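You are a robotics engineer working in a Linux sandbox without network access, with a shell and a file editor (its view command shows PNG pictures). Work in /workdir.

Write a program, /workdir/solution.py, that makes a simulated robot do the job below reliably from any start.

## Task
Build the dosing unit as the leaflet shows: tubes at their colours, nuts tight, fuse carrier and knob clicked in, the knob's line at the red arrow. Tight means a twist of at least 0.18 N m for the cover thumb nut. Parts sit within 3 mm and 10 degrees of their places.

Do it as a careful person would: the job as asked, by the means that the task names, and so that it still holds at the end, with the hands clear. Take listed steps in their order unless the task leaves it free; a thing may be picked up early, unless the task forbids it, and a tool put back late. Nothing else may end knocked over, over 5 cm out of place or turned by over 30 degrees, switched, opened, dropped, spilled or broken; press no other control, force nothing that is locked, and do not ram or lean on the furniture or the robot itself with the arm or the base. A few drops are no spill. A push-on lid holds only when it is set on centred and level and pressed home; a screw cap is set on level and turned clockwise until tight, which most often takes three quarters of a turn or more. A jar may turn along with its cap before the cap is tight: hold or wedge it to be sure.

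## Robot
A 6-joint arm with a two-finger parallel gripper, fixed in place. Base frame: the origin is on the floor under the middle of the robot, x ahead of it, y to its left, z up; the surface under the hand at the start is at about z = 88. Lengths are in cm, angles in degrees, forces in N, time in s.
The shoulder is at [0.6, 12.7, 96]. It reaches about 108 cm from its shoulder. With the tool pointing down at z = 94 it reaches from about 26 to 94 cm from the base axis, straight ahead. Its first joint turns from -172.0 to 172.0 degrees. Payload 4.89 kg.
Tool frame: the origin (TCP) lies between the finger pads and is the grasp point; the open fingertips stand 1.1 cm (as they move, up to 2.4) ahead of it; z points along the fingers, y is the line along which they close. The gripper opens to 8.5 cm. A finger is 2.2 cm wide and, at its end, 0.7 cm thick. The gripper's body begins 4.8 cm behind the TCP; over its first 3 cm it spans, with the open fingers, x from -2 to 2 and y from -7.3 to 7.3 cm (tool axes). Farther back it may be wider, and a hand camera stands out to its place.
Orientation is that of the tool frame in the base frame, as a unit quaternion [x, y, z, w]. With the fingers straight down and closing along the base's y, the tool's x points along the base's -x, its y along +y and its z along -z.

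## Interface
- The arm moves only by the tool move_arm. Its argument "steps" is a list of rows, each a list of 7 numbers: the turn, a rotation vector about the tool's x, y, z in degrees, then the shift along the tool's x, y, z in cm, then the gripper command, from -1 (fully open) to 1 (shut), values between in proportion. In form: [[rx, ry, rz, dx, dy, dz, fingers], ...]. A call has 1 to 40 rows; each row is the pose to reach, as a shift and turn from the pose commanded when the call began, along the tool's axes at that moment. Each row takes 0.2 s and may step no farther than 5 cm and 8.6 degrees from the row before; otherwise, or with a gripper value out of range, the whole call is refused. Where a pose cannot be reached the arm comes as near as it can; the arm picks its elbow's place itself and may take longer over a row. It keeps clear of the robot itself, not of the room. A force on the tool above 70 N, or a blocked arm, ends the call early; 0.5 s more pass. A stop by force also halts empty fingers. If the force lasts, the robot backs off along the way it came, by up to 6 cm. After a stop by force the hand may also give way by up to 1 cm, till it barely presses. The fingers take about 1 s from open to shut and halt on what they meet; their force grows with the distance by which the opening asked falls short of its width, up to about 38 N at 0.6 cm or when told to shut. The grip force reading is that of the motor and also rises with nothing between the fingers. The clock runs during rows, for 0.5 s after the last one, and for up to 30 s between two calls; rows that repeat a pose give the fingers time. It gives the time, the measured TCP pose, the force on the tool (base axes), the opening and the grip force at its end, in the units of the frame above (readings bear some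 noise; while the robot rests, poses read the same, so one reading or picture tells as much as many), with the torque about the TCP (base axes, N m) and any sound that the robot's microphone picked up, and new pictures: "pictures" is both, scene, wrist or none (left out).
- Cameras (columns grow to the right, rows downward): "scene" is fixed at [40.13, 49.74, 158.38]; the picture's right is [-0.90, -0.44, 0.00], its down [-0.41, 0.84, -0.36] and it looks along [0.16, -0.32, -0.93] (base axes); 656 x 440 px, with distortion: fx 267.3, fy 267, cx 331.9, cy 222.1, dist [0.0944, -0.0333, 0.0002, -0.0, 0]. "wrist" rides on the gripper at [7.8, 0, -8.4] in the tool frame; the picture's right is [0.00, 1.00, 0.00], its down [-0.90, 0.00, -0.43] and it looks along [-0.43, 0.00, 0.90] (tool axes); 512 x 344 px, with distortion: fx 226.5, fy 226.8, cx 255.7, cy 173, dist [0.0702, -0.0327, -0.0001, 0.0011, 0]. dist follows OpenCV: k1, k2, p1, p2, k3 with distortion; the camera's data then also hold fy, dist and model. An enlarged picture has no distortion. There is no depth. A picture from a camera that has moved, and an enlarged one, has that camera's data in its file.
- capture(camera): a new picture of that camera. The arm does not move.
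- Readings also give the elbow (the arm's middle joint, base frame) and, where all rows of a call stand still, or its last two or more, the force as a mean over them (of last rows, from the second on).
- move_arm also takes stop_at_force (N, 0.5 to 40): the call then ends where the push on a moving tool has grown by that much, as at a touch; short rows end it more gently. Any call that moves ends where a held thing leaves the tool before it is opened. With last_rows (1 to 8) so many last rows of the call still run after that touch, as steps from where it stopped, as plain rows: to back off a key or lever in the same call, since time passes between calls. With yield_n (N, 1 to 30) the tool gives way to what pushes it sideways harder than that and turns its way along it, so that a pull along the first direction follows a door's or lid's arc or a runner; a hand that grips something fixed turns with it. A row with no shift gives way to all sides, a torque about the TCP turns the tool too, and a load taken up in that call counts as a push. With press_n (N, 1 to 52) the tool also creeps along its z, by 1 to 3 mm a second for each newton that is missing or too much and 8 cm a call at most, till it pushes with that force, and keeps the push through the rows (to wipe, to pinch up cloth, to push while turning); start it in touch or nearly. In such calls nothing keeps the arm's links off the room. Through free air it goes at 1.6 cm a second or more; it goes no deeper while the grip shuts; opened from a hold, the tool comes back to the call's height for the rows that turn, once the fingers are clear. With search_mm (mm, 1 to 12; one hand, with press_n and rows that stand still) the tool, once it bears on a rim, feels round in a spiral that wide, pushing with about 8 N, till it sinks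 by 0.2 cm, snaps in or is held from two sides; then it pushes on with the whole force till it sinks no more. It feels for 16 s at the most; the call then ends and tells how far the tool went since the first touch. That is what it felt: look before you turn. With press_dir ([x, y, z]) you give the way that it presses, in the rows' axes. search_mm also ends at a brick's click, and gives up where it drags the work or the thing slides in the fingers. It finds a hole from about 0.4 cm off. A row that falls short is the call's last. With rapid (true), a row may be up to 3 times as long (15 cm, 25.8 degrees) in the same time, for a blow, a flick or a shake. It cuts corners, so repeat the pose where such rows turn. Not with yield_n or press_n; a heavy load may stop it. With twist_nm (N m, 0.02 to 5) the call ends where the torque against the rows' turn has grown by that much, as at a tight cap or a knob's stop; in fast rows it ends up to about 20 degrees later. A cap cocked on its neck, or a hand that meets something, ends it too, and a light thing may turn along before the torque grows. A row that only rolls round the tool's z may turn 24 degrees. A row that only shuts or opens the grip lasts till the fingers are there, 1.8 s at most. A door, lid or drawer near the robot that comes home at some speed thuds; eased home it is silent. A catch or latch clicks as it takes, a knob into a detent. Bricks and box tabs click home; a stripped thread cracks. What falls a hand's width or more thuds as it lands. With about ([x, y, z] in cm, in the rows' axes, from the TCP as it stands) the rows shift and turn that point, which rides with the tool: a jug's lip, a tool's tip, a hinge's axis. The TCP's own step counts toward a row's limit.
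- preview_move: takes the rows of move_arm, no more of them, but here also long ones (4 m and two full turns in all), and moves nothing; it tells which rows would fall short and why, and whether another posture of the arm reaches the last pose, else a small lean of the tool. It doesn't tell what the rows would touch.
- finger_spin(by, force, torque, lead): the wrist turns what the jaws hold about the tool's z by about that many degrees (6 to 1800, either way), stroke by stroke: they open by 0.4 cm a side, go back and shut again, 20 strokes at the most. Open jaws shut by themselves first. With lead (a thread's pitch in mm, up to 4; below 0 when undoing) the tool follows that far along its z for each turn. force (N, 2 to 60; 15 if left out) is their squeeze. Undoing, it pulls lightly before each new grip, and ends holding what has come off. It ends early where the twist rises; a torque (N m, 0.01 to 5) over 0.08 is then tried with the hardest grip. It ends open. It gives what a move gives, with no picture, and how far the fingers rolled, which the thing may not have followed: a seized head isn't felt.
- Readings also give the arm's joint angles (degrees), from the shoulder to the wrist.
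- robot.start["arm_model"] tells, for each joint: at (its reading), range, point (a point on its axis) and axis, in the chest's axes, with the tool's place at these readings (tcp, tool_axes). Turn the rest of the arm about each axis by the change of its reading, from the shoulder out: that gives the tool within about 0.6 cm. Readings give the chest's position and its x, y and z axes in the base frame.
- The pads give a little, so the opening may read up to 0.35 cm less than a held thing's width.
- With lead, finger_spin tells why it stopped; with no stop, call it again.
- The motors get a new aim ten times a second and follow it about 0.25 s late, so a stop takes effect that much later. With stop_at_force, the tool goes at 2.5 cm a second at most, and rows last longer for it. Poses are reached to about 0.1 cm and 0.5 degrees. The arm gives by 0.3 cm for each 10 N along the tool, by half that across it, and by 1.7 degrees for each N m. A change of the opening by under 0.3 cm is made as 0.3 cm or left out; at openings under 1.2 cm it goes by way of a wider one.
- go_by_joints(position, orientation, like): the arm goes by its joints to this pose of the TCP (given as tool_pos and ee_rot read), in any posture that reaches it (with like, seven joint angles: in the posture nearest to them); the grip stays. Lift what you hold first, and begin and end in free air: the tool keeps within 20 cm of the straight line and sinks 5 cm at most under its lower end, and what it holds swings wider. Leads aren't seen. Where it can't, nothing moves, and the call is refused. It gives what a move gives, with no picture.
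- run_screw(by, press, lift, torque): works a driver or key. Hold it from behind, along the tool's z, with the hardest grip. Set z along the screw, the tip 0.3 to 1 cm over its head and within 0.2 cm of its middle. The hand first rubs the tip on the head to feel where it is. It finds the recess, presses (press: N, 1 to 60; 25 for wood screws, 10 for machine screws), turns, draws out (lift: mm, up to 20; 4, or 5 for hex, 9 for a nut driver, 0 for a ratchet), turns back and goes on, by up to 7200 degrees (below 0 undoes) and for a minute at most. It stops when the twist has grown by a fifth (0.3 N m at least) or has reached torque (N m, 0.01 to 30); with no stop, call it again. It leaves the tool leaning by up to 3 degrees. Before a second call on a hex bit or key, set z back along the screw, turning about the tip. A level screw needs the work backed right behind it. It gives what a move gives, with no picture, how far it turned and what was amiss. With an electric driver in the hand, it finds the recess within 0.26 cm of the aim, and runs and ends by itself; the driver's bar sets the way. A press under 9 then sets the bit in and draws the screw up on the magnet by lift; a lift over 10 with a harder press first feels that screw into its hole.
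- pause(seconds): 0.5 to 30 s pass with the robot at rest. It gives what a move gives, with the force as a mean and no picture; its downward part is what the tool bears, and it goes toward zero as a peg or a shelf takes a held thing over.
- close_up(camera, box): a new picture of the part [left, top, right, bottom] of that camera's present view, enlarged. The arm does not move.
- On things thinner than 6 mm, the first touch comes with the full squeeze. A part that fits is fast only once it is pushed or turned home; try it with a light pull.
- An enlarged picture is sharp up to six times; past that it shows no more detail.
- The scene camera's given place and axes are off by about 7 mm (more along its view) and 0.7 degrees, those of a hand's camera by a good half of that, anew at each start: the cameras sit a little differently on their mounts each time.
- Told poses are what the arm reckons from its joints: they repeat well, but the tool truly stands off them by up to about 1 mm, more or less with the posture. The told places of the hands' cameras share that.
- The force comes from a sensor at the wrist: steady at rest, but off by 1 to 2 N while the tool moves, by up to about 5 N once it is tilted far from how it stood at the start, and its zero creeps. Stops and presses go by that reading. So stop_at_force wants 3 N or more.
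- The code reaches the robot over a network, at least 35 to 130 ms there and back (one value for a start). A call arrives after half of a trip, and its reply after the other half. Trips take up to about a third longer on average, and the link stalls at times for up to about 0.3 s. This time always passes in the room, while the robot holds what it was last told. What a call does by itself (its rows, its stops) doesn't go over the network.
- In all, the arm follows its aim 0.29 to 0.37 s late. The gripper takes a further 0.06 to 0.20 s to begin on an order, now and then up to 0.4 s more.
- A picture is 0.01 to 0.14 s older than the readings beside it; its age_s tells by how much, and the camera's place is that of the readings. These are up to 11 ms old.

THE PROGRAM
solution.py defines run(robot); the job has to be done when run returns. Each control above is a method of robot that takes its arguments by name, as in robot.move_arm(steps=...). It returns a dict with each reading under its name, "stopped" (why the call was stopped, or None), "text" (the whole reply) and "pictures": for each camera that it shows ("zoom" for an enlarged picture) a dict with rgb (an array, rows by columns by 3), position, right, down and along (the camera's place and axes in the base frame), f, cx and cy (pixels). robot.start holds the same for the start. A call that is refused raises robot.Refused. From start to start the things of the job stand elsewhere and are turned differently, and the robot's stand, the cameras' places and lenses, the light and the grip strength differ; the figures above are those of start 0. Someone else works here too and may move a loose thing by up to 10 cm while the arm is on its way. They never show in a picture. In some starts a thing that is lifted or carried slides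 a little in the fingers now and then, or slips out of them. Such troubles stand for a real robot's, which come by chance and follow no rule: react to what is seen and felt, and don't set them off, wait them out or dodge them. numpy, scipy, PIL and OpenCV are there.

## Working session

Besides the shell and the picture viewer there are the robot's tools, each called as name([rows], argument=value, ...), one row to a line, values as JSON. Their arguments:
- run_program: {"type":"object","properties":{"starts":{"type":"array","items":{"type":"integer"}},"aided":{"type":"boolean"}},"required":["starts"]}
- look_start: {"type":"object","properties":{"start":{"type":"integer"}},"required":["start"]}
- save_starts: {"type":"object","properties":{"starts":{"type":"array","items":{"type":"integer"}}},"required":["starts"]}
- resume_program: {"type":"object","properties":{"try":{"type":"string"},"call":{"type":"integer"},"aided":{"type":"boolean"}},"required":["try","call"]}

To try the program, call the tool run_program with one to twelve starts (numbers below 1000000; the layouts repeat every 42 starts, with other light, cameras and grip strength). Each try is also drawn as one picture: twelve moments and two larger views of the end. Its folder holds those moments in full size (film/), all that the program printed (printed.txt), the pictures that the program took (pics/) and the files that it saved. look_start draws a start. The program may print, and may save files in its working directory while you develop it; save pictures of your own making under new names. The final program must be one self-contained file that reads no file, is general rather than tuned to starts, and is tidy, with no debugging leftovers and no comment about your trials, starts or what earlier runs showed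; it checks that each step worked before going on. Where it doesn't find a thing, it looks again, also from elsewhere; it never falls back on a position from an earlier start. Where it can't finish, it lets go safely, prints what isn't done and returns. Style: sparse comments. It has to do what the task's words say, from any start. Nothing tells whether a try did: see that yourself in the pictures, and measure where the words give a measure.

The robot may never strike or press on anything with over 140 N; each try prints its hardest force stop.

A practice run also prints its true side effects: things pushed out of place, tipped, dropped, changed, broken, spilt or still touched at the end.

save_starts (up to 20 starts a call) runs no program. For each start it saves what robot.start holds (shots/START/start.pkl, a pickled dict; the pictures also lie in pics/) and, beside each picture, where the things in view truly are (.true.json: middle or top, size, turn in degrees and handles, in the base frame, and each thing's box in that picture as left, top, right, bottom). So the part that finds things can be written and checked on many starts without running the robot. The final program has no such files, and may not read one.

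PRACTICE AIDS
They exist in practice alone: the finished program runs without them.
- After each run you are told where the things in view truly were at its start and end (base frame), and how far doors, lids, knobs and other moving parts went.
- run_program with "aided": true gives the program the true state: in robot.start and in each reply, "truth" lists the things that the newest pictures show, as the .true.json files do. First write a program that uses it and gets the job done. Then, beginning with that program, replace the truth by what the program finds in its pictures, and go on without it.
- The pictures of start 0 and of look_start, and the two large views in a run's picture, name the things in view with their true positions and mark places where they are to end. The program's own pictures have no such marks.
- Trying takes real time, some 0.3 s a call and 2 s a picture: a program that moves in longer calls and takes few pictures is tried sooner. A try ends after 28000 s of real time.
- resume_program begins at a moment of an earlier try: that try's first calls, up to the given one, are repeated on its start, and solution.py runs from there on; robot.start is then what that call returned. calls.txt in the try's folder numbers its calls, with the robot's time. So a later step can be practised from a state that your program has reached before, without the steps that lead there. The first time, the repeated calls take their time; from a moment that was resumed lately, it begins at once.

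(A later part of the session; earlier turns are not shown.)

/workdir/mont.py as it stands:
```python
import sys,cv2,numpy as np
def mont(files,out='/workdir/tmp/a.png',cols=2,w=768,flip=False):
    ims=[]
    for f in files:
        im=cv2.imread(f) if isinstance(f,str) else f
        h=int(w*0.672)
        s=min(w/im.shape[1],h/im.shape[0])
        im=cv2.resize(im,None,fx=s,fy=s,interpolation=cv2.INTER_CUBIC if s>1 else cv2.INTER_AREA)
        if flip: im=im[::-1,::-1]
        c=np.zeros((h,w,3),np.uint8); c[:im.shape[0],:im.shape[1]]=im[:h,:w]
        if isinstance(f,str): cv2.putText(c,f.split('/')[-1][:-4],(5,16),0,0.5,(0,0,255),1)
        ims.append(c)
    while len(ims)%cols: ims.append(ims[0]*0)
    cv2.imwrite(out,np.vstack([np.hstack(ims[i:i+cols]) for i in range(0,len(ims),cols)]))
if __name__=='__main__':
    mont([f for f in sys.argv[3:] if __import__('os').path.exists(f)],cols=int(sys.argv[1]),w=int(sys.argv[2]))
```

```bash
cd /workdir && cat src/g_job.py
```

```text
# ---------------------------------------------------------------- the job

SURFACE, LIKELY, ATTEMPTS = 88.0, 0.55, 18
NUT_OPENING, PITCH, TIGHT = 3.4, 0.1, 0.23
STATIONS = [(7, -14), (7, 12), (7, 36), (-12, 32), (-28, 30), (-28, 0), (-28, -30), (-12, -32), (7, -38)]
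VIEWPOINTS = [((-3, 5, 11), -70, 25), ((-2, 0, 10), 0, -15), ((-3, -5, 11), 70, 25), ((-1, 0, 11), 0, 20)]

# From how far above and in front a part comes down, how proud it may then stand, and the turns at which it fits.
Fitting = collections.namedtuple('Fitting', 'rise front proud turns')
FITTINGS = {'rotor': Fitting(3.8, 0, 0.3, (0, 180)), 'roller': Fitting(2.4, 0, 0.35, AROUND),
            'tube': Fitting(2.8, 0.1, 0.3, [0]), 'cover': Fitting(2.2, 0, 0.3, [0]),
            'nut': Fitting(1.9, 0, 0.8, range(0, 360, 20)), 'knob': Fitting(2.0, 0, 0.8, [0]),
            'fuse': Fitting(1.9, 0, 0.95, AROUND)}


class Mishap(Exception):
    """An attempt went wrong, and another may work."""


class Stuck(Exception):
    """A step can't be done."""


class Job:
    def __init__(self, robot):
        self.arm, self.finder = Arm(robot), None
        self.loose, self.fitted, self.sighted = [], [], []
        self.failed, self.vacant, self.dragged = [], [], []
        self.held = None
        self.last_seen = np.zeros(3)

    # ------------------------------------------------------------ looking

    def find_unit(self):
        """Returns the unit's rough pose and a view of all of it."""
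        arm, height = self.arm, SURFACE - TABLE
        for aside in (0, -35, 35, 0):
            score, guess = max((spot_unit(view, height) for view in (arm.overview(), arm.look())), key=lambda f: f[0])
            if score > 0.5:
                arm.move(guess @ down((-7, 0, 15), 0), rest=1)
                view = arm.look()
                guess = spot_unit(view, height)[1]
                guesses = [guess @ turn('z', yaw) @ shift(z=z) for yaw, z in grid(span(3, 1), span(1, 0.5))]
                for _, guess in scan(UNIT, guesses, view, 1.5, 0.25)[:1]:
                    guess = fit(UNIT, guess, view, [1, 1, 1, 0.5, 0.5, 2], 0.6)
                if view.support(UNIT, guess) > 0.35:
                    return guess, view
            arm.move(down((55, aside, SURFACE + 35), 0), rest=1)
        raise Stuck('the unit is not in sight')

    def study_unit(self):
        """Takes the unit's frame for all later poses, and returns the labels' colours and the arrow's heading."""
        arm, (guess, view) = self.arm, self.find_unit()
        white = np.median(view.colours(apply(guess, BARE_CASE)), (0, 1))
        labels = [view.colours(apply(guess @ shift(y=y), LABEL_FACE)) / white for y in PUMPS]
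        guess, views = shift(*guess[:3, 3]) @ turn('z', heading(guess[:, 0])), []
        for viewpoint in VIEWPOINTS:
            arm.move(guess @ down(*viewpoint), rest=2)
            views += [arm.look(apply(guess, (-4, y, 0)), 7) for y in (-6, 6)]
        self.finder, (arm.origin, arm.mount) = Finder(white), fit_mount(guess, views)
        knob, dial = np.array([*KNOB_AT, 0]), arc(0, 0, 0, 1.85, 0.03)[:, :3]
        redness = self.look(knob, 3).colours(knob + dial)[0] / white @ [1, -1, 0]
        return label_colours(labels), heading(dial[redness > 0.5 * redness.max()].sum(0))

    def look(self, point, radius):
        near = [part.model for part in self.fitted if norm(part.at - point) < 9]
        return self.arm.look(point, radius, [(UNIT, np.eye(4)), *near])

    def known(self, kind):
        """The loose parts of this kind, or else the likeliest of the doubtful ones."""
        parts = sorted((part for part in self.loose if part.kind is kind), key=lambda part: -part.support)
        return [part for part in parts if part.sure] or parts[:1]

    def missing(self, kind):
        return sum(part.kind is kind and part.sure for part in self.loose + self.fitted) < kind.count

    def inspect(self, kind, lead, astray=False, guesses=()):
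        """Takes a close look at a lead and notes the part, if it is there."""
        view = self.look(lead, 9.5 if kind.solids is TUBE and astray else kind.zoom)
        if astray and not kind.flat:
            view.blockers.append(([BOARD], shift(z=-0.15)))
        part = self.finder.examine(kind, view, lead, astray)
        if astray and part.support < 0.87:
            relief = self.relief(*(other for other in self.loose if other.kind is kind and other.covers(lead)))
            other = self.finder.examine_anyhow(kind, view, lead, relief, guesses)
            part = other if other.support > part.support + (0.02 if kind.flat else 0.08) else part
        part.support -= 0.04 * sum(norm(place - part.at) < 1.5 for place in self.vacant)
        fitted = any(other.kind is kind and norm(other.at - part.at) < 1.55 for other in self.fitted)
        if fitted or part.support < LIKELY:
            return None
        part.astray, part.seen_along = astray, unit(part.at - view.eye)
        if not part.sure:
            part.support += 0.25 * any(map(part.bears_out, self.sighted))
        self.sighted.append(part)
        same = [other for other in self.loose if other.kind is kind and part.covers(other.at)]
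        part = max([part] + same, key=lambda other: other.support)
        self.loose = [other for other in self.loose if other not in same] + [part]
        return part

    def glance(self, astray=None):
        """Notes the missing parts that show from here. The kind `astray` is sought in any place and pose."""
        view, relief = self.arm.look(blockers=[(UNIT, np.eye(4))]), self.relief(*self.loose)
        for kind in filter(self.missing, KINDS.values()):
            alike = [part for part in self.loose + self.fitted if part.kind is kind and part.sure]
            for pixel in self.finder.leads(kind, view, alike, kind is astray):
                lead = relief.behind(view, pixel, kind.middle[2])
                if kind.grey and any(part.sure and part.covers(lead) and (part.kind is kind or not part.kind.flat)
                                     for part in self.loose + alike):
                    continue
                on_bench = -33 < lead[0] < (21 if lead[1] > -5 else 30) and abs(lead[1]) < 58
                if self.missing(kind) and on_bench and view.sees(lead[None])[0] and (kind is astray or lead[2] < -1):
                    self.inspect(kind, lead, kind is astray)

    def confirm(self, part):
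        """Looks at a doubtful part again: from close by, from another side, and as nearly along its axis as can be."""
        relief = self.relief()
        poses = np.array([down(part.at + (0, 0, z), yaw, lean) for z, yaw, lean in grid((7, 10), AROUND, (0, 20))])
        along = unit(part.at - apply_each(poses, np.array([LENS]))[:, 0])
        useless = relief.obscured(poses, part.at + (0, 0, 1)) | (along @ part.seen_along > 0.85)
        costs = relief.cost(poses, OPEN) + 5 * (useless - np.abs(along @ part.pose[:3, 2]))
        self.loose.remove(part)
        if np.isfinite(costs).any():
            self.travel(poses[costs.argmin()], OPEN)
            if self.inspect(part.kind, part.at, True, [part.pose]):
                return
        self.vacant.append(part.at)

    def settle_doubts(self, enough, kind):
        for _ in range(2):
            doubtful = [part for part in self.loose if part.kind is kind and not part.sure]
            for part in sorted(doubtful, key=lambda part: -part.support):
                if part in self.loose and not enough():
                    with contextlib.suppress(Mishap):
                        self.confirm(part)

    def survey(self, enough, astray=None):
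        """Looks from over the place last seen and then from all over the bench, until it has seen enough."""
        for yaw in (0, 90, -90) if astray else (0,):
            pose = down((*np.minimum(self.last_seen[:2], (15, 45)), 12), yaw)
            stations = [pose] + [down((*at, 12), yaw) @ shift(x=-LENS[0]) for at in STATIONS]
            stations += [down((0, y, 12), yaw) for y in (-10, 10) if astray]
            while stations and not enough():
                near = self.last_seen if astray else pose[:3, 3]
                pose = stations.pop(np.argmin([norm(station[:3, 3] - near) for station in stations]))
                while posture(pose, self.arm.shoulder)[0] < 1.5:
                    pose = shift(*unit(self.arm.shoulder - pose[:3, 3])[:2] / 2) @ pose
                with contextlib.suppress(Mishap):
                    self.travel(pose, OPEN)
                self.glance(astray)
            self.settle_doubts(enough, astray)

    def unit_error(self, view, place):
        """How far the unit seems to stand off in this view, about this place."""
        return fit(UNIT, np.eye(4), view, [0.1, 0.1, 0.01, 0.01, 0.01, 0.03], 0.15, place)

    def follow_unit(self):
        """Takes the unit's frame anew if the unit has been pushed."""
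        self.travel(down((-7, 0, 15), 0), OPEN)
        view = self.arm.look(blockers=[part.model for part in self.fitted])
        for _, pose in scan(UNIT, [turn('z', yaw) for yaw in span(6, 1)], view, 3)[:1]:
            pose = fit(UNIT, pose, view, [0.5, 0.5, 0.01, 0.01, 0.01, 1])
            gain = view.support(UNIT, pose) - view.support(UNIT, np.eye(4))
            if gain > 0.15 and not within(pose, np.eye(4), 0.15, 0.5):
                self.arm.origin = self.arm.origin @ pose
                self.loose = [Part(part.kind, inv(pose) @ part.pose, part.support) for part in self.loose]

    # ------------------------------------------------------------ handling

    def relief(self, *without):
        parts = [part for part in self.loose + self.fitted if part.sure and part not in without]
        return Relief(parts, self.arm, self.failed)

    def move(self, *goals, **options):
        """A move that notices the loss of the part in the hand."""
        free = self.arm.move(*goals, **options)
        if self.held and (self.arm.width < 0.12 or 'left the tool' in self.arm.reply['text']):
            self.held, self.last_seen = None, self.arm.pose[:3, 3]
            raise Mishap('it left the fingers')
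        return free

    def travel(self, goal, width=None):
        """Goes up and across, then feels its way down."""
        load = fingers(self.arm.width)
        load = np.vstack([load, apply(self.held.pose, self.held.kind.sparse) if self.held else fingers(width)])
        path = self.relief().route(self.arm.pose, goal, load)
        free = self.move(*path, width=width, rest=1)
        if free and not within(path[-1], goal, 0.01, 0.1):
            free = self.move(goal, rest=1, stop_at_force=10)
        if not free:
            self.failed.append(goal)
            raise Mishap('the arm was stopped on its way')

    def choose(self, parts, seats):
        on_unit = [part for part in parts if part.at[2] > -1]
        return plan_move([(self.relief(part), part) for part in on_unit or parts], seats, self.arm.pose)

    def drag(self, part):
        """Draws a part that can't be gripped towards the open, with the shut fingertips on its top."""
        plan = plan_drag(self.relief(part), self.relief(), part, self.dragged) if part.sure else None
        self.loose.remove(part)
        self.last_seen = part.at
        if plan is None:
            self.vacant.append(part.at)
            return
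        pose, way = plan
        self.dragged.append(part.at + way)
        self.travel(shift(z=STANDOFF) @ pose, 0)
        self.arm.move(shift(z=-0.6) @ pose, step=0.2, stop_at_force=3)
        pressing = dict(press_n=5, press_dir=(-pose[2, :3]).tolist())
        self.arm.move(rest=4, **pressing)
        self.arm.move(shift(*way) @ self.arm.pose, step=0.2, stop_at_force=15, **pressing)

    def approach(self, kind, seats):
        """Goes over a part of this kind and returns a plan made from a fresh look at it."""
        parts = self.known(kind)
        if not parts:
            raise Stuck(f'no {kind.name} is in sight')
        for looks in range(5):
            plan = self.choose(parts, seats)
            if plan is NO_PLAN:
                self.drag(max(parts, key=lambda part: part.at[2]))
                raise Mishap('there was no room to take it')
            above = backed(plan.part.pose @ plan.grip, STANDOFF)
            if looks and within(self.arm.pose, above, 1.2, 22):
                return plan
            widest = min(plan.width + (5 if kind.flat else 3), OPEN)
            self.travel(above, self.relief().opening(above, plan.opening, widest))
            if looks == 4:
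                return plan
            self.loose.remove(plan.part)
            self.last_seen = plan.part.at
            parts = [self.inspect(kind, plan.part.at, plan.part.astray, [plan.part.pose])]
            if parts == [None]:
                self.vacant.append(plan.part.at)
                raise Mishap('it is no longer there')

    def grasp(self, plan):
        arm, pose = self.arm, plan.part.pose @ plan.grip
        self.failed.append(pose)
        arm.move(backed(pose, STANDOFF), width=plan.opening, rest=3, stop_at_force=10)
        if not arm.move(pose, stop_at_force=8) and not within(arm.pose, pose, 0.3, 5):
            raise Mishap('the fingers met something')
        arm.move(width=0, rest=2)
        self.loose.remove(plan.part)
        if abs(arm.width - plan.width) > min(0.35, 0.6 * plan.width):
            raise Mishap('the fingers did not close on it')
        self.failed.pop()
        part = plan.part
        self.held = Part(part.kind, inv(arm.pose) @ part.pose)
        covers = [other for other in self.fitted if other.kind.name == 'cover' and other.at[2] > part.at[2]]
        if part.astray and not part.kind.flat and any(cover.covers(part.at, part.kind.radius + 1) for cover in covers):
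            load = np.vstack([apply(part.pose, part.kind.sparse), apply(pose, fingers(plan.width))])
            self.move(shift(*self.relief().sidestep(load) + (0, 0, 0.2)) @ pose, stop_at_force=6)
        if not self.move(shift(z=STANDOFF) @ arm.pose, step=1.5):
            raise Mishap('it did not come up')

    def release(self):
        arm, self.held = self.arm, None
        arm.move(width=min(arm.width + RELEASE_GAP, OPEN), rest=2)
        arm.move(backed(arm.pose, np.clip(12 - arm.pose[2, 3], 0, STANDOFF)), step=1.5)

    def measure_hold(self):
        """Sees how the part now lies between the pads, and returns the view."""
        arm, kind = self.arm, self.held.kind
        pads, expected = arm.pose @ shift(z=fingertip(arm.width) - 0.6), arm.pose @ self.held.pose
        view = self.look(apply(expected, (0, 0, 0.5)), kind.zoom)
        turned = [expected @ turn('z', a) for a in (span(8, 4) if kind.name in ('nut', 'knob') else [0])]
        swung = [pads @ turn('y', a) @ inv(pads) @ pose for a in span(36, 3 if kind.flat else 6) for pose in turned]
        guesses = distinct(scan(kind.solids, turned, view, 0.18, 0.06, pads[:3, :2].T), 1) or [expected]
        guesses += distinct(scan(kind.solids, swung, view, 1.2, 0.12, pads[:3, ::2].T), 1)
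        poses = [fit(kind.solids, guess, view, [0.15, 0.03, 0.15, 0.5, 3, 3], frame=pads) for guess in guesses]
        if abs((inv(arm.pose) @ poses[0])[2, 3] - self.held.pose[2, 3]) < 0.12 and not kind.flat:
            poses[0] = fit(kind.solids, guesses[0], view, [0.15, 0.03, 0.003, 0.5, 3, 3], frame=pads)
        poses += [pose @ tooth for pose in poses for tooth in kind.tooth_turns]
        supports = [view.support(kind.solids, pose) for pose in poses]
        best = np.argmax([supports[0] + (0.16 if kind.plain else 0.08), *supports[1:]])
        self.held = Part(kind, inv(arm.pose) @ poses[best], supports[best])
        view.blockers.append((kind.solids, poses[best]))
        return view

    def hover(self, goal):
        """Brings the part to a goal in free air and returns a view from there."""
        for _ in range(3):
            self.travel(goal @ inv(self.held.pose))
            view = self.measure_hold()
            if within(self.arm.pose @ self.held.pose, goal, 0.3, 4):
                break
        return view

    def lower(self, goal, rise, force, front=0.0):
        """Lowers the part until it bears, and tells how far above the goal that is."""
        pose = goal @ inv(self.held.pose)
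        self.move(shift(-front, 0, rise) @ pose)
        way = [(-front, 0, 0.55 * rise), (0, 0, 0.35 * rise), (0, 0, -0.2 - 0.035 * force)]
        self.move(*(shift(*at) @ pose for at in way), step=0.3, stop_at_force=force)
        return self.arm.pose[2, 3] - pose[2, 3]

    def set_down(self, goal):
        """Puts the part down; a flat one that is stood aslant tips upright, and has to be found again."""
        part = Part(self.held.kind, goal)
        self.hover(shift(z=1.5) @ goal)
        self.lower(goal, 1.5, 4)
        self.release()
        part.astray, self.last_seen = True, part.at
        if not (part.kind.flat and 20 < tilt(goal) < 90):
            self.loose.append(part)

    def recover(self):
        """Frees the hand after a mishap; a part that it still holds is put on a free spot."""
        with contextlib.suppress(Mishap):
            if self.held:
                relief, part = self.relief(), Part(self.held.kind, self.arm.pose @ self.held.pose)
                goals = np.array([goal for rest in resting_ways(part) for goal in set_downs(relief, part, rest)])
                costs = relief.cost(shift(z=1) @ goals.reshape(-1, 4, 4) @ inv(self.held.pose), self.arm.width)
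                if np.isfinite(costs).any():
                    return self.set_down(goals[costs.argmin()])
        if self.held:
            self.arm.move(shift(z=TABLE - self.arm.pose[2, 3]) @ self.arm.pose, step=0.5, stop_at_force=4)
        self.release()

    # ------------------------------------------------------------ assembling

    def insert(self, seat, fitting):
        """Lowers the part on to its seat, and returns the seat as it was seen from close by."""
        for force in (6, 8, 10, 12):
            seen = self.unit_error(self.hover(shift(z=fitting.rise) @ seat), seat) @ seat
            if self.held.support < 0.4:
                raise Mishap('it lies badly in the fingers')
            if self.lower(seen, fitting.rise, force, fitting.front) < fitting.proud:
                return seen
            self.move(shift(z=fitting.rise) @ seat @ inv(self.held.pose), step=1)
        self.failed.append(seat @ inv(self.held.pose))
        raise Mishap('it did not go on')

    def tighten(self, seat):
        """Runs the nut down in long strokes until it resists and proves tight."""
        arm, self.held = self.arm, None
        for _ in range(20):
            arm.move(width=NUT_OPENING)
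            arm.move(down(apply(seat, (0, 0, fingertip(2.5) + 0.5)), arm.yaw))
            arm.spin(-ROLL_LIMIT - arm.roll, NUT_OPENING)
            free = arm.spin(2 * ROLL_LIMIT, 0, lead=PITCH, twist_nm=0.08)
            if arm.width < 2:
                raise Mishap('it came off the stud')
            if not free and self.nip_up():
                return self.release()
        raise Stuck('a nut did not come tight')

    def nip_up(self):
        """Turns the nut on in small steps while it resists, and tells whether the twist has twice read tight."""
        arm = self.arm
        arm.spin(min(-arm.roll, 0), NUT_OPENING)
        zero, twists = np.mean([arm.twist() for _ in range(4)]), [0]
        while len(twists) < (30 if max(twists) > 0.08 else 10):
            arm.spin(3, 0, step=2)
            twists.append(arm.reply['wrist_torque'][2] - zero)
            if 'crack' in arm.heard:
                raise Stuck('a thread is stripped')
            if sorted(twists)[-2] > TIGHT:
                return True
        return False

    def click(self, kind, seat):
        """Presses the part home, first as it is held and then with the shut fingertips."""
        arm = self.arm
        if 'snap' not in arm.heard:
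            self.move(shift(z=-0.7) @ seat @ inv(self.held.pose), step=0.15, stop_at_force=18)
        self.release()
        for force in (30, 40):
            if 'snap' not in arm.heard:
                pose = down(apply(seat, (0, 0, kind.height + fingertip(0))), arm.yaw)
                arm.move(shift(z=2.5) @ pose, width=0, rest=3)
                arm.move(shift(z=-1.5) @ pose, step=0.2, stop_at_force=force)
                if force == 40 and 'snap' not in arm.heard:
                    arm.move(rest=12, press_n=52)
                arm.move(shift(z=3) @ pose)
        if 'snap' not in arm.heard:
            raise Mishap('it did not click')

    def seated(self, kind, seat):
        """Looks at a part that was let go of on its seat, and notes it as fitted."""
        self.arm.move(width=OPEN)
        view = self.look(apply(seat, (0, 0, 1)), kind.zoom)
        turns = kind.looks if kind.name in ('nut', 'knob') else [0]
        spread = [0.1, 0.1, 0.2, 2, 2, 5] if kind.flat else [0.03, 0.03, 0.3, 1, 1, 5]
        guesses = distinct(scan(kind.solids, [seat @ turn('z', a) for a in turns], view, 1.8, 0.15, np.eye(3)[2:]), 1)
        poses = [fit(kind.solids, guess, view, spread) for guess in [seat] + guesses]
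        pose = max(poses, key=lambda pose: view.support(kind.solids, pose))
        if view.support(kind.solids, pose) < 0.45:
            raise Mishap('it is not on its seat')
        view.blockers.append((kind.solids, pose))
        off = to_vector(inv(self.unit_error(view, seat) @ seat) @ pose)
        twisted = abs(off[5]) > 9 and kind.name not in ('nut', 'roller', 'fuse')
        if twisted or norm(off[:3]) > 0.3 or norm(off[3:5]) > 6:
            raise Mishap('it sits askew')
        self.fitted.append(Part(kind, seat @ turn('z', off[5])))
        return self.fitted[-1].pose

    def attempt(self, kind, seat):
        """Returns the pose of the fitted part, or None if it was only put where it is easier to take."""
        fitting = FITTINGS[kind.name.split()[-1]]
        plan = self.approach(kind, [seat @ turn('z', a) for a in fitting.turns])
        self.grasp(plan)
        if not within(plan.goal, seat, 1, 360):
            return self.set_down(plan.goal)
        self.arm.heard, self.last_seen = '', seat[:3, 3]
        seen = self.insert(plan.goal, fitting)
        if kind.name in ('knob', 'fuse'):
            self.click(kind, seen)
        elif kind.name == 'nut':
            self.tighten(seen)
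        else:
            self.release()
        return self.seated(kind, plan.goal)

    def install(self, name, seat):
        kind, self.failed = KINDS[name], []
        for astray in (None, kind):
            self.survey(lambda: any(part.sure for part in self.known(kind)), astray)
        for _ in range(ATTEMPTS):
            try:
                pose = self.attempt(kind, seat)
                if pose is not None:
                    return pose
            except Mishap as mishap:
                print(f'{name}: {mishap}')
                self.recover()
                with contextlib.suppress(Mishap):
                    self.follow_unit()
            self.survey(lambda: not self.missing(kind), kind)
        raise Stuck(f'the {name} did not go on')

    def build(self):
        colours, arrow = self.study_unit()
        self.survey(lambda: not any(map(self.missing, KINDS.values())))
        rotors = [self.install('rotor', shift(0, y, 0.06)) for y in PUMPS]
        for rotor, x in itertools.product(rotors, (PIN, -PIN)):
            self.install('roller', shift(*apply(rotor, (x, 0, 0.35))))
        for colour, y in zip(colours, PUMPS):
            self.install(colour + ' tube', shift(0, y, 0.8))
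        for y in PUMPS:
            self.install('cover', shift(0, y, 2.6))
        for y in PUMPS:
            self.install('nut', shift(STUD, y, 2.9))
        self.install('knob', shift(*KNOB_AT, 0.2) @ turn('z', arrow))
        self.install('fuse', shift(*FUSE_AT))

    def leave(self):
        """Lets go of anything held and lifts the open hand clear."""
        if self.finder:
            self.recover()
            with contextlib.suppress(Mishap):
                self.travel(down((-18, 0, 14), 0), OPEN)

    def undone(self):
        left = {name: kind.count - sum(part.kind is kind for part in self.fitted) for name, kind in KINDS.items()}
        return ', '.join(f'{count} x {name}' for name, count in left.items() if count)


def run(robot):
    job = Job(robot)
    try:
        job.build()
        print('The dosing unit is built.')
    except (Stuck, robot.Refused) as reason:
        print(f'Not finished: {reason}. Not fitted: {job.undone()}.')
    job.leave()
```

```bash
cd /workdir && cat src/f_plan.py; ls runs/030_start380/o0231* runs/030_start380/views.pkl; python3 mont.py 2 800 runs/030_start380/o0119_gl.jpg runs/030_start380/o0143_gl.jpg runs/030_start380/o0231_ex_rotor.jpg runs/030_start380/o0121_gl.jpg
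```

```text
# ---------------------------------------------------------------- choosing grips and routes

APPROACH_GAP, RELEASE_GAP, TIGHT_GAP, STANDOFF = 1.0, 0.6, 0.35, 4.0
SPOTS = grid([-21, -3], [-32, -26, -12, 0, 12, 26, 32])
SLIGHT = (0, 10, -10, 20, -20, 30, -30)
STEEP = (*SLIGHT, 45, -45, 60, -60, 90, -90, 110, -110, 120, -120, 135, -135, 150, -150, 180)


class Relief:
    """Height maps of all that stands on the bench, for keeping the hand clear of it."""
    CELL, CORNER, SHAPE = 0.15, np.array([-60, -80]), np.array([700, 1060])
    fixed = None

    def __init__(self, parts, arm, failed):
        if Relief.fixed is None:
            Relief.fixed = np.full(self.SHAPE, TABLE, np.float32)
            for solid in [BOARD, *EQUIPMENT, *bodies(UNIT)]:
                top = grid(*(np.arange(a + 0.03, b, 0.1) for a, b in zip(solid.lo[:2], solid.hi[:2])), [solid.hi[2]])
                self.stamp(Relief.fixed, top[solid.holds(top)])
        self.near, self.failed = Relief.fixed.copy(), failed
        self.shoulder, self.ahead = arm.shoulder, arm.origin[0, :2]
        for part in parts:
            self.stamp(self.near, apply(part.pose, part.kind.dense))
        small, medium, large = (cv2.getStructuringElement(cv2.MORPH_ELLIPSE, (n, n)) for n in (3, 5, 15))
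        self.core = cv2.erode(self.near, small) - 0.1
        self.close, self.wide = cv2.dilate(self.near, medium), cv2.dilate(self.near, large)

    def cells(self, points):
        index = np.clip(np.int32((points[..., :2] - self.CORNER) / self.CELL), 0, self.SHAPE - 1)
        return index[..., 0], index[..., 1]

    def stamp(self, heights, points):
        np.maximum.at(heights, self.cells(points), points[:, 2])

    def above(self, heights, points):
        return points[..., 2] - heights[self.cells(points)]

    def bears(self, points):
        """Whether a thing with these points is borne on all sides, and not sunk."""
        feet = points[self.above(self.wide, points) < 0.8] - points.mean(0)
        borne = (feet @ arc(0, 0, 0, 1, 0.5)[:, :3].T > -0.6).any(0).all()
        return borne and np.median(self.above(self.near, points)) > -0.3

    def behind(self, view, pixel, rise):
        """Where the line of sight through a pixel comes down to `rise` above the things under it."""
        ray = np.linspace(view.on_plane(pixel, 3 + rise), view.on_plane(pixel, TABLE + rise), 91)
        return ray[np.argmax(self.above(self.near, ray) < rise + 0.01)]

    def reachable(self, poses, slack=0.0):
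        spare, roll, joints = posture(poses, self.shoulder)
        out = joints[..., 0, :2] - self.shoulder[:2]
        room = np.minimum(norm(joints - np.clip(joints, SHELF.lo, SHELF.hi)), self.above(self.wide, joints)).min(-1)
        sideways = np.abs((poses[..., :3, 2] * unit(joints[..., 1, :] - joints[..., 2, :])).sum(-1))
        outwards = (poses[..., :2, 2] * unit(out)).sum(-1)
        forwards = unit(joints[..., 2, :2] - self.shoulder[:2]) @ self.ahead
        return np.min([spare - 1, (ROLL_LIMIT - np.abs(roll)) / 5, norm(out) - 27, room - 8,
                       8 - 10 * sideways, 6 + 10 * outwards, 4 + 20 * forwards], 0) > -slack

    def cost(self, poses, width, gap=0.0, caution=1.0, grazing=False):
        """How awkward these tool poses are for fingers that open by a gap; infinite where the arm can't take them."""
        lean, cost = 180 - tilt(poses), np.full(len(poses), np.inf)
        ok = (lean < 78) & (np.abs(poses[:, 2, 1]) < 0.75)
        ok[ok] = self.reachable(poses[ok]) & self.reachable(shift(z=STANDOFF) @ poses[ok])
        body = self.above(self.wide, apply_each(poses[ok], BODY)).min(1)
        ok[ok] = body > 0.5
        points = apply_each(poses[ok], np.vstack([fingers(width), fingers(min(width + gap, OPEN))]))
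        cells = self.cells(points)
        core, near, close, wide = (points[..., 2] - top[cells] for top in (self.core, self.near, self.close, self.wide))
        room = (core if grazing else near).min(1)
        tight = 8 * np.maximum(0.3 - room, 0) + (close < 0).any(1)
        tight += (100 * (near < 0) + 6 * (close < 0) + 6 * (wide < 0)).mean(1)
        cost[ok] = (np.where(room > 0.1, caution * tight, np.inf) + np.maximum(2 - body[body > 0.5], 0)
                    + lean[ok] / 30 + (lean[ok] / 45) ** 2 + 10 * np.abs(poses[ok, 2, 1]))
        for pose in self.failed:
            cost += 8 / (1 + (((poses - pose) * [2, 2, 2, 0.25]) ** 2).sum((1, 2)))
        return cost

    def opening(self, pose, least, most):
        """The widest opening in this range that leaves the fingers well clear."""
        clear = [width for width in np.linspace(least, most, 6)
                 if self.above(self.wide, apply(pose, fingers(width))).min() > 0.3]
        return max(clear, default=least)

    def blocked(self, points, way):
        """The share of a thing's points that run into others as it is shifted."""
        return np.clip(-self.above(self.near, points + np.linspace(way / 5, way, 5)[:, None]), 0, 1).mean()

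    def sidestep(self, points):
        """The least level shift that brings these points out from under other things."""
        ways = grid(span(2, 0.25), span(2, 0.25), [0])
        return ways[np.argmin((self.above(self.near, points + ways[:, None]) < -0.5).sum(1) + norm(ways))]

    def obscured(self, poses, point):
        """Whether something stands between the hand's camera and a point."""
        rays = point + np.linspace(0.1, 1, 30)[:, None] * (apply_each(poses, np.array([LENS])) - point)
        return (self.above(self.wide, rays) < 0).any(1)

    def crossing(self, start, goal, height, turns=0):
        """Close poses on a way across at this height that stays in reach and rolls the way that the wrist allows."""
        axis = np.cross(start[:3, 2], goal[:3, 2])
        tip = np.r_[0, 0, 0, unit(axis) * heading((start[:3, 2] @ goal[:3, 2], norm(axis)))]
        spin = heading((inv(from_vector(tip) @ start) @ goal)[:, 0]) + 360 * turns
        count = 3 * int(max(apart(start, goal)[0] / 4, (abs(spin) + norm(tip)) / 7.5)) + 4
        path = np.array([from_vector(t * tip) @ start @ turn('z', t * spin) for t in np.linspace(0, 1, count)])
        path[:, :3, 3] = np.linspace(*([*T[:2, 3], max(T[2, 3], height)] for T in (start, goal)), count)
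        for _ in range(3):
            spare, roll, joints = posture(path, self.shoulder)
            out = joints[:, 0, :2] - self.shoulder[:2]
            path[:, :2, 3] += (np.minimum(spare - 0.8, 0) + np.maximum(27 - norm(out), 0))[:, None] * unit(out)
        wraps = np.round(np.diff(roll) / 360).sum()
        return self.crossing(start, goal, height, wraps) if wraps and not turns else path

    def route(self, start, goal, load, margin=1.5):
        """The lowest clear way up, across and down."""
        def room(poses):
            return self.above(self.wide, apply_each(np.array(poses), np.vstack([BODY, load]))).min()

        lowest, ways = min(start[2, 3], goal[2, 3]), []
        for height in np.arange(lowest, max(lowest + 1, 15)):
            path = self.crossing(start, goal, height)
            if len(path) == 4 and room(path) > room([start, goal]) - 0.3:
                return [goal]
            ways.append((min(room(path), margin) - 3 * (not self.reachable(path, 1).all()), path))
            if ways[-1][0] >= margin:
                break
        path = max(ways, key=lambda way: way[0])[1]
        return [path[0], *path[::3]]


@functools.lru_cache
def grips(kind, hold, leans, grazing):
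    """Sets of tool poses on a part, each with a cost that grows as the pads cover less of it."""
    line, found = grid([0], [0], np.linspace(-0.5, 0.5, 12) * hold.length), []
    stretch = 10 * max(hold.width + APPROACH_GAP - OPEN, 0)
    for lean in leans:
        asides = span(0.8, 0.1) if grazing else span(0.8 if lean else 0, 0.2)
        for aside, deep in itertools.product(asides, np.arange(0.1, 0.9, 0.15)):
            tips = down((0, 0, 0), 0, lean) @ shift(aside, 0, deep)
            x, _, z = apply(inv(tips), line).T
            share = np.mean((np.abs(x) < 0.95) & (z < -0.05))
            if share > 0.45:
                x, y, z = apply_each(inv(hold.frames @ tips), kind.dense[::5]).T
                in_pads = (np.abs(x) < 1.15) & (z < 0.05) & (np.abs(np.abs(y) - hold.width / 2 - 0.75) < 0.6)
                poses = hold.frames[~(in_pads | (z < -3.5)).any(0)] @ tips @ shift(z=-fingertip(hold.width))
                found.append((7 * (1 - share) + 1.5 * abs(aside) + 0.3 * deep + stretch, poses))
    return [grip for grip in found if len(grip[1])]


Plan = collections.namedtuple('Plan', 'cost part grip width opening goal')
NO_PLAN = Plan(75, None, None, None, None, None)


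def better_plan(best, extra, relief, part, hold, leans, grazing, goals, tool):
    """The cheapest way to take a part by this hold to one of the goals, if it beats the best so far."""
    goals, gap = np.array(goals), TIGHT_GAP if grazing else APPROACH_GAP
    opening = min(hold.width + gap, OPEN)
    for weakness, poses in grips(part.kind, hold, leans, grazing) if len(goals) and extra < best.cost else ():
        picks = part.pose @ poses
        costs = extra + weakness + relief.cost(picks, hold.width, gap, 1, grazing)
        costs += 0.3 * (1 - picks[:, :3, 1] @ tool[:3, 1])
        costs += 2 * relief.obscured(shift(z=STANDOFF) @ picks, (part.pose @ hold.frames[0])[:3, 3])
        for k in np.argsort(costs)[:2]:
            if costs[k] < best.cost:
                places = goals @ poses[k]
                rolls = posture(np.array([picks[k], *places]), relief.shoulder)[1]
                askew = np.abs(places[:, 0, 1] * places[:, 1, 1])
                totals = costs[k] + relief.cost(places, hold.width, RELEASE_GAP, 0.3)
                totals += np.abs(rolls[1:] - rolls[0]) / 600 + 3 * askew * (part.kind.name == 'roller')
                if totals.min() < best.cost:
                    best = Plan(totals.min(), part, poses[k], hold.width, opening, goals[totals.argmin()])
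    return best


# A way to put a part down: how far that is from done, its poses, and the lean at which it is next taken.
Rest = collections.namedtuple('Rest', 'cost poses lean')


def resting_ways(part):
    kind = part.kind
    if kind.flat:
        halfway = Rest(16, [kind.resting(turn('y', slope)) for slope in (45, 60)], 0)
    else:
        rolls = (0, 180) if kind.name == 'rotor' else np.arange(0, 360, 30) + 90 - heading(part.pose[2])
        halfway = Rest(16, [kind.lying @ turn('z', roll) for roll in rolls], 45)
    on_its_head = kind.resting(turn('y', 8 * kind.flat) @ turn('x', 180))
    return [Rest(0, [kind.upright], 0), halfway, Rest(34, [on_its_head], 55)]


def set_downs(relief, part, rest):
    """Poses on the nearest other free, level spots of the bench, turned so that the hand can come at them again."""
    spots, free = np.c_[SPOTS, np.minimum(ground(SPOTS), MAT)], []
    yaws = AROUND if len(rest.poses) < 3 else AROUND[::2]
    rests = np.array([[turn('z', yaw) @ pose for pose in rest.poses] for yaw in yaws])
    tools = np.array([down((0, 0, 3.5), yaw, rest.lean) @ turn('z', roll) for yaw in yaws for roll in (0, 180)])
    for spot in sorted(spots, key=lambda spot: norm(spot - part.at) + abs(spot[1]) / 2):
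        handy = np.isfinite(relief.cost(shift(*spot) @ tools, 2)).reshape(-1, 2).any(1)
        poses = shift(*spot) @ rests[handy].reshape(-1, 4, 4)
        cells = relief.cells(apply_each(poses, part.kind.sparse))
        level = ((relief.wide[cells] < spot[2] + 0.1) & (relief.near[cells] > spot[2] - 0.1)).all(1)
        if level.any() and norm(spot - part.at) > 3:
            free.append(poses[level])
    return [pose for poses in free[:4] for pose in poses]


def pinches(part):
    """Level holds across a part just as it lies, whatever the pads then bear on."""
    for yaw in range(0, 180, 15):
        frame = inv(part.pose) @ shift(*part.at) @ turn('z', yaw)
        x, y, z = apply(inv(frame), part.kind.dense).T
        across = y[(np.abs(x) < 1.15) & (z > -0.4)]
        yield Hold((0, (across.min() + across.max()) / 2, -0.2), 0.6, np.ptp(across) + 0.06, (0, 180), frame=frame)


def detours(part):
    """Pairs of a way to put a part down and the holds to take it by."""
    ways = [(rest, part.kind.holds) for rest in resting_ways(part)]
    if not part.kind.flat and norm(SPOTS - part.at[:2]).min() > 3:
        ways.append((Rest(30, [part.kind.resting(shift(*-part.pose[:3, 3]) @ part.pose)], 0), pinches(part)))
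    return ways


def plan_move(options, seats, tool):
    """A plan that takes one of the (relief, part) options to a seat, or else to where it is easier to take."""
    best = NO_PLAN
    for grazing, risk in ((False, 0), (True, 50)):
        for relief, part in options:
            leans = (0,) if part.kind.name == 'nut' else SLIGHT
            if tilt(part.pose) < 50:
                best = better_plan(best, risk, relief, part, part.kind.holds[0], leans, grazing, seats, tool)
        for relief, part in options:
            for rest, holds in detours(part):
                detour = risk + 3 + rest.cost / 10 if grazing else (12 if part.astray else 6) + rest.cost
                goals = set_downs(relief, part, rest) if detour < best.cost else []
                for hold in holds if goals else ():
                    best = better_plan(best, detour, relief, part, hold, STEEP, grazing, goals, tool)
    return best


def plan_drag(relief, laden, part, tried):
    """Where the shut fingertips can press on a part, and the untried shift that frees it best; None if nowhere.

    `laden` is the relief with the part in it.
    """
    points = apply(part.pose, part.kind.dense[::9])

    def trouble(way):
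        moved, best = Part(part.kind, shift(*way) @ part.pose), NO_PLAN
        for hold in part.kind.holds:
            best = better_plan(best, 0, relief, moved, hold, STEEP, False, [moved.pose], moved.pose)
        repeats = sum(norm(moved.at - place) < 2 for place in tried)
        outwards = way @ unit(part.at - relief.shoulder)
        return min(best.cost, 25) + 150 * relief.blocked(points, way) + 20 * repeats + outwards

    way = min(arc(0, 0, 0, 2.5, 1.3)[:, :3], key=trouble)
    tops = points[laden.above(laden.wide, points) > -0.15]
    tips = [down((0, 0, 0.25), yaw, lean) @ shift(z=-fingertip(0))
            for yaw, lean in grid(range(0, 360, 30), span(30, 15))]
    poses = np.array([shift(*top) @ tip for top in tops[::len(tops) // 40 + 1] for tip in tips]).reshape(-1, 4, 4)
    costs = laden.cost(poses, 0) + np.minimum(relief.cost(shift(*way) @ poses, 0), 20)
    costs += 6 * norm((poses @ (0, 0, fingertip(0), 1))[:, :2] - points.mean(0)[:2]) / part.kind.size
    return (poses[costs.argmin()], way) if np.isfinite(costs).any() else None
runs/030_start380/o0231_ex_rotor.jpg
runs/030_start380/views.pkl
```

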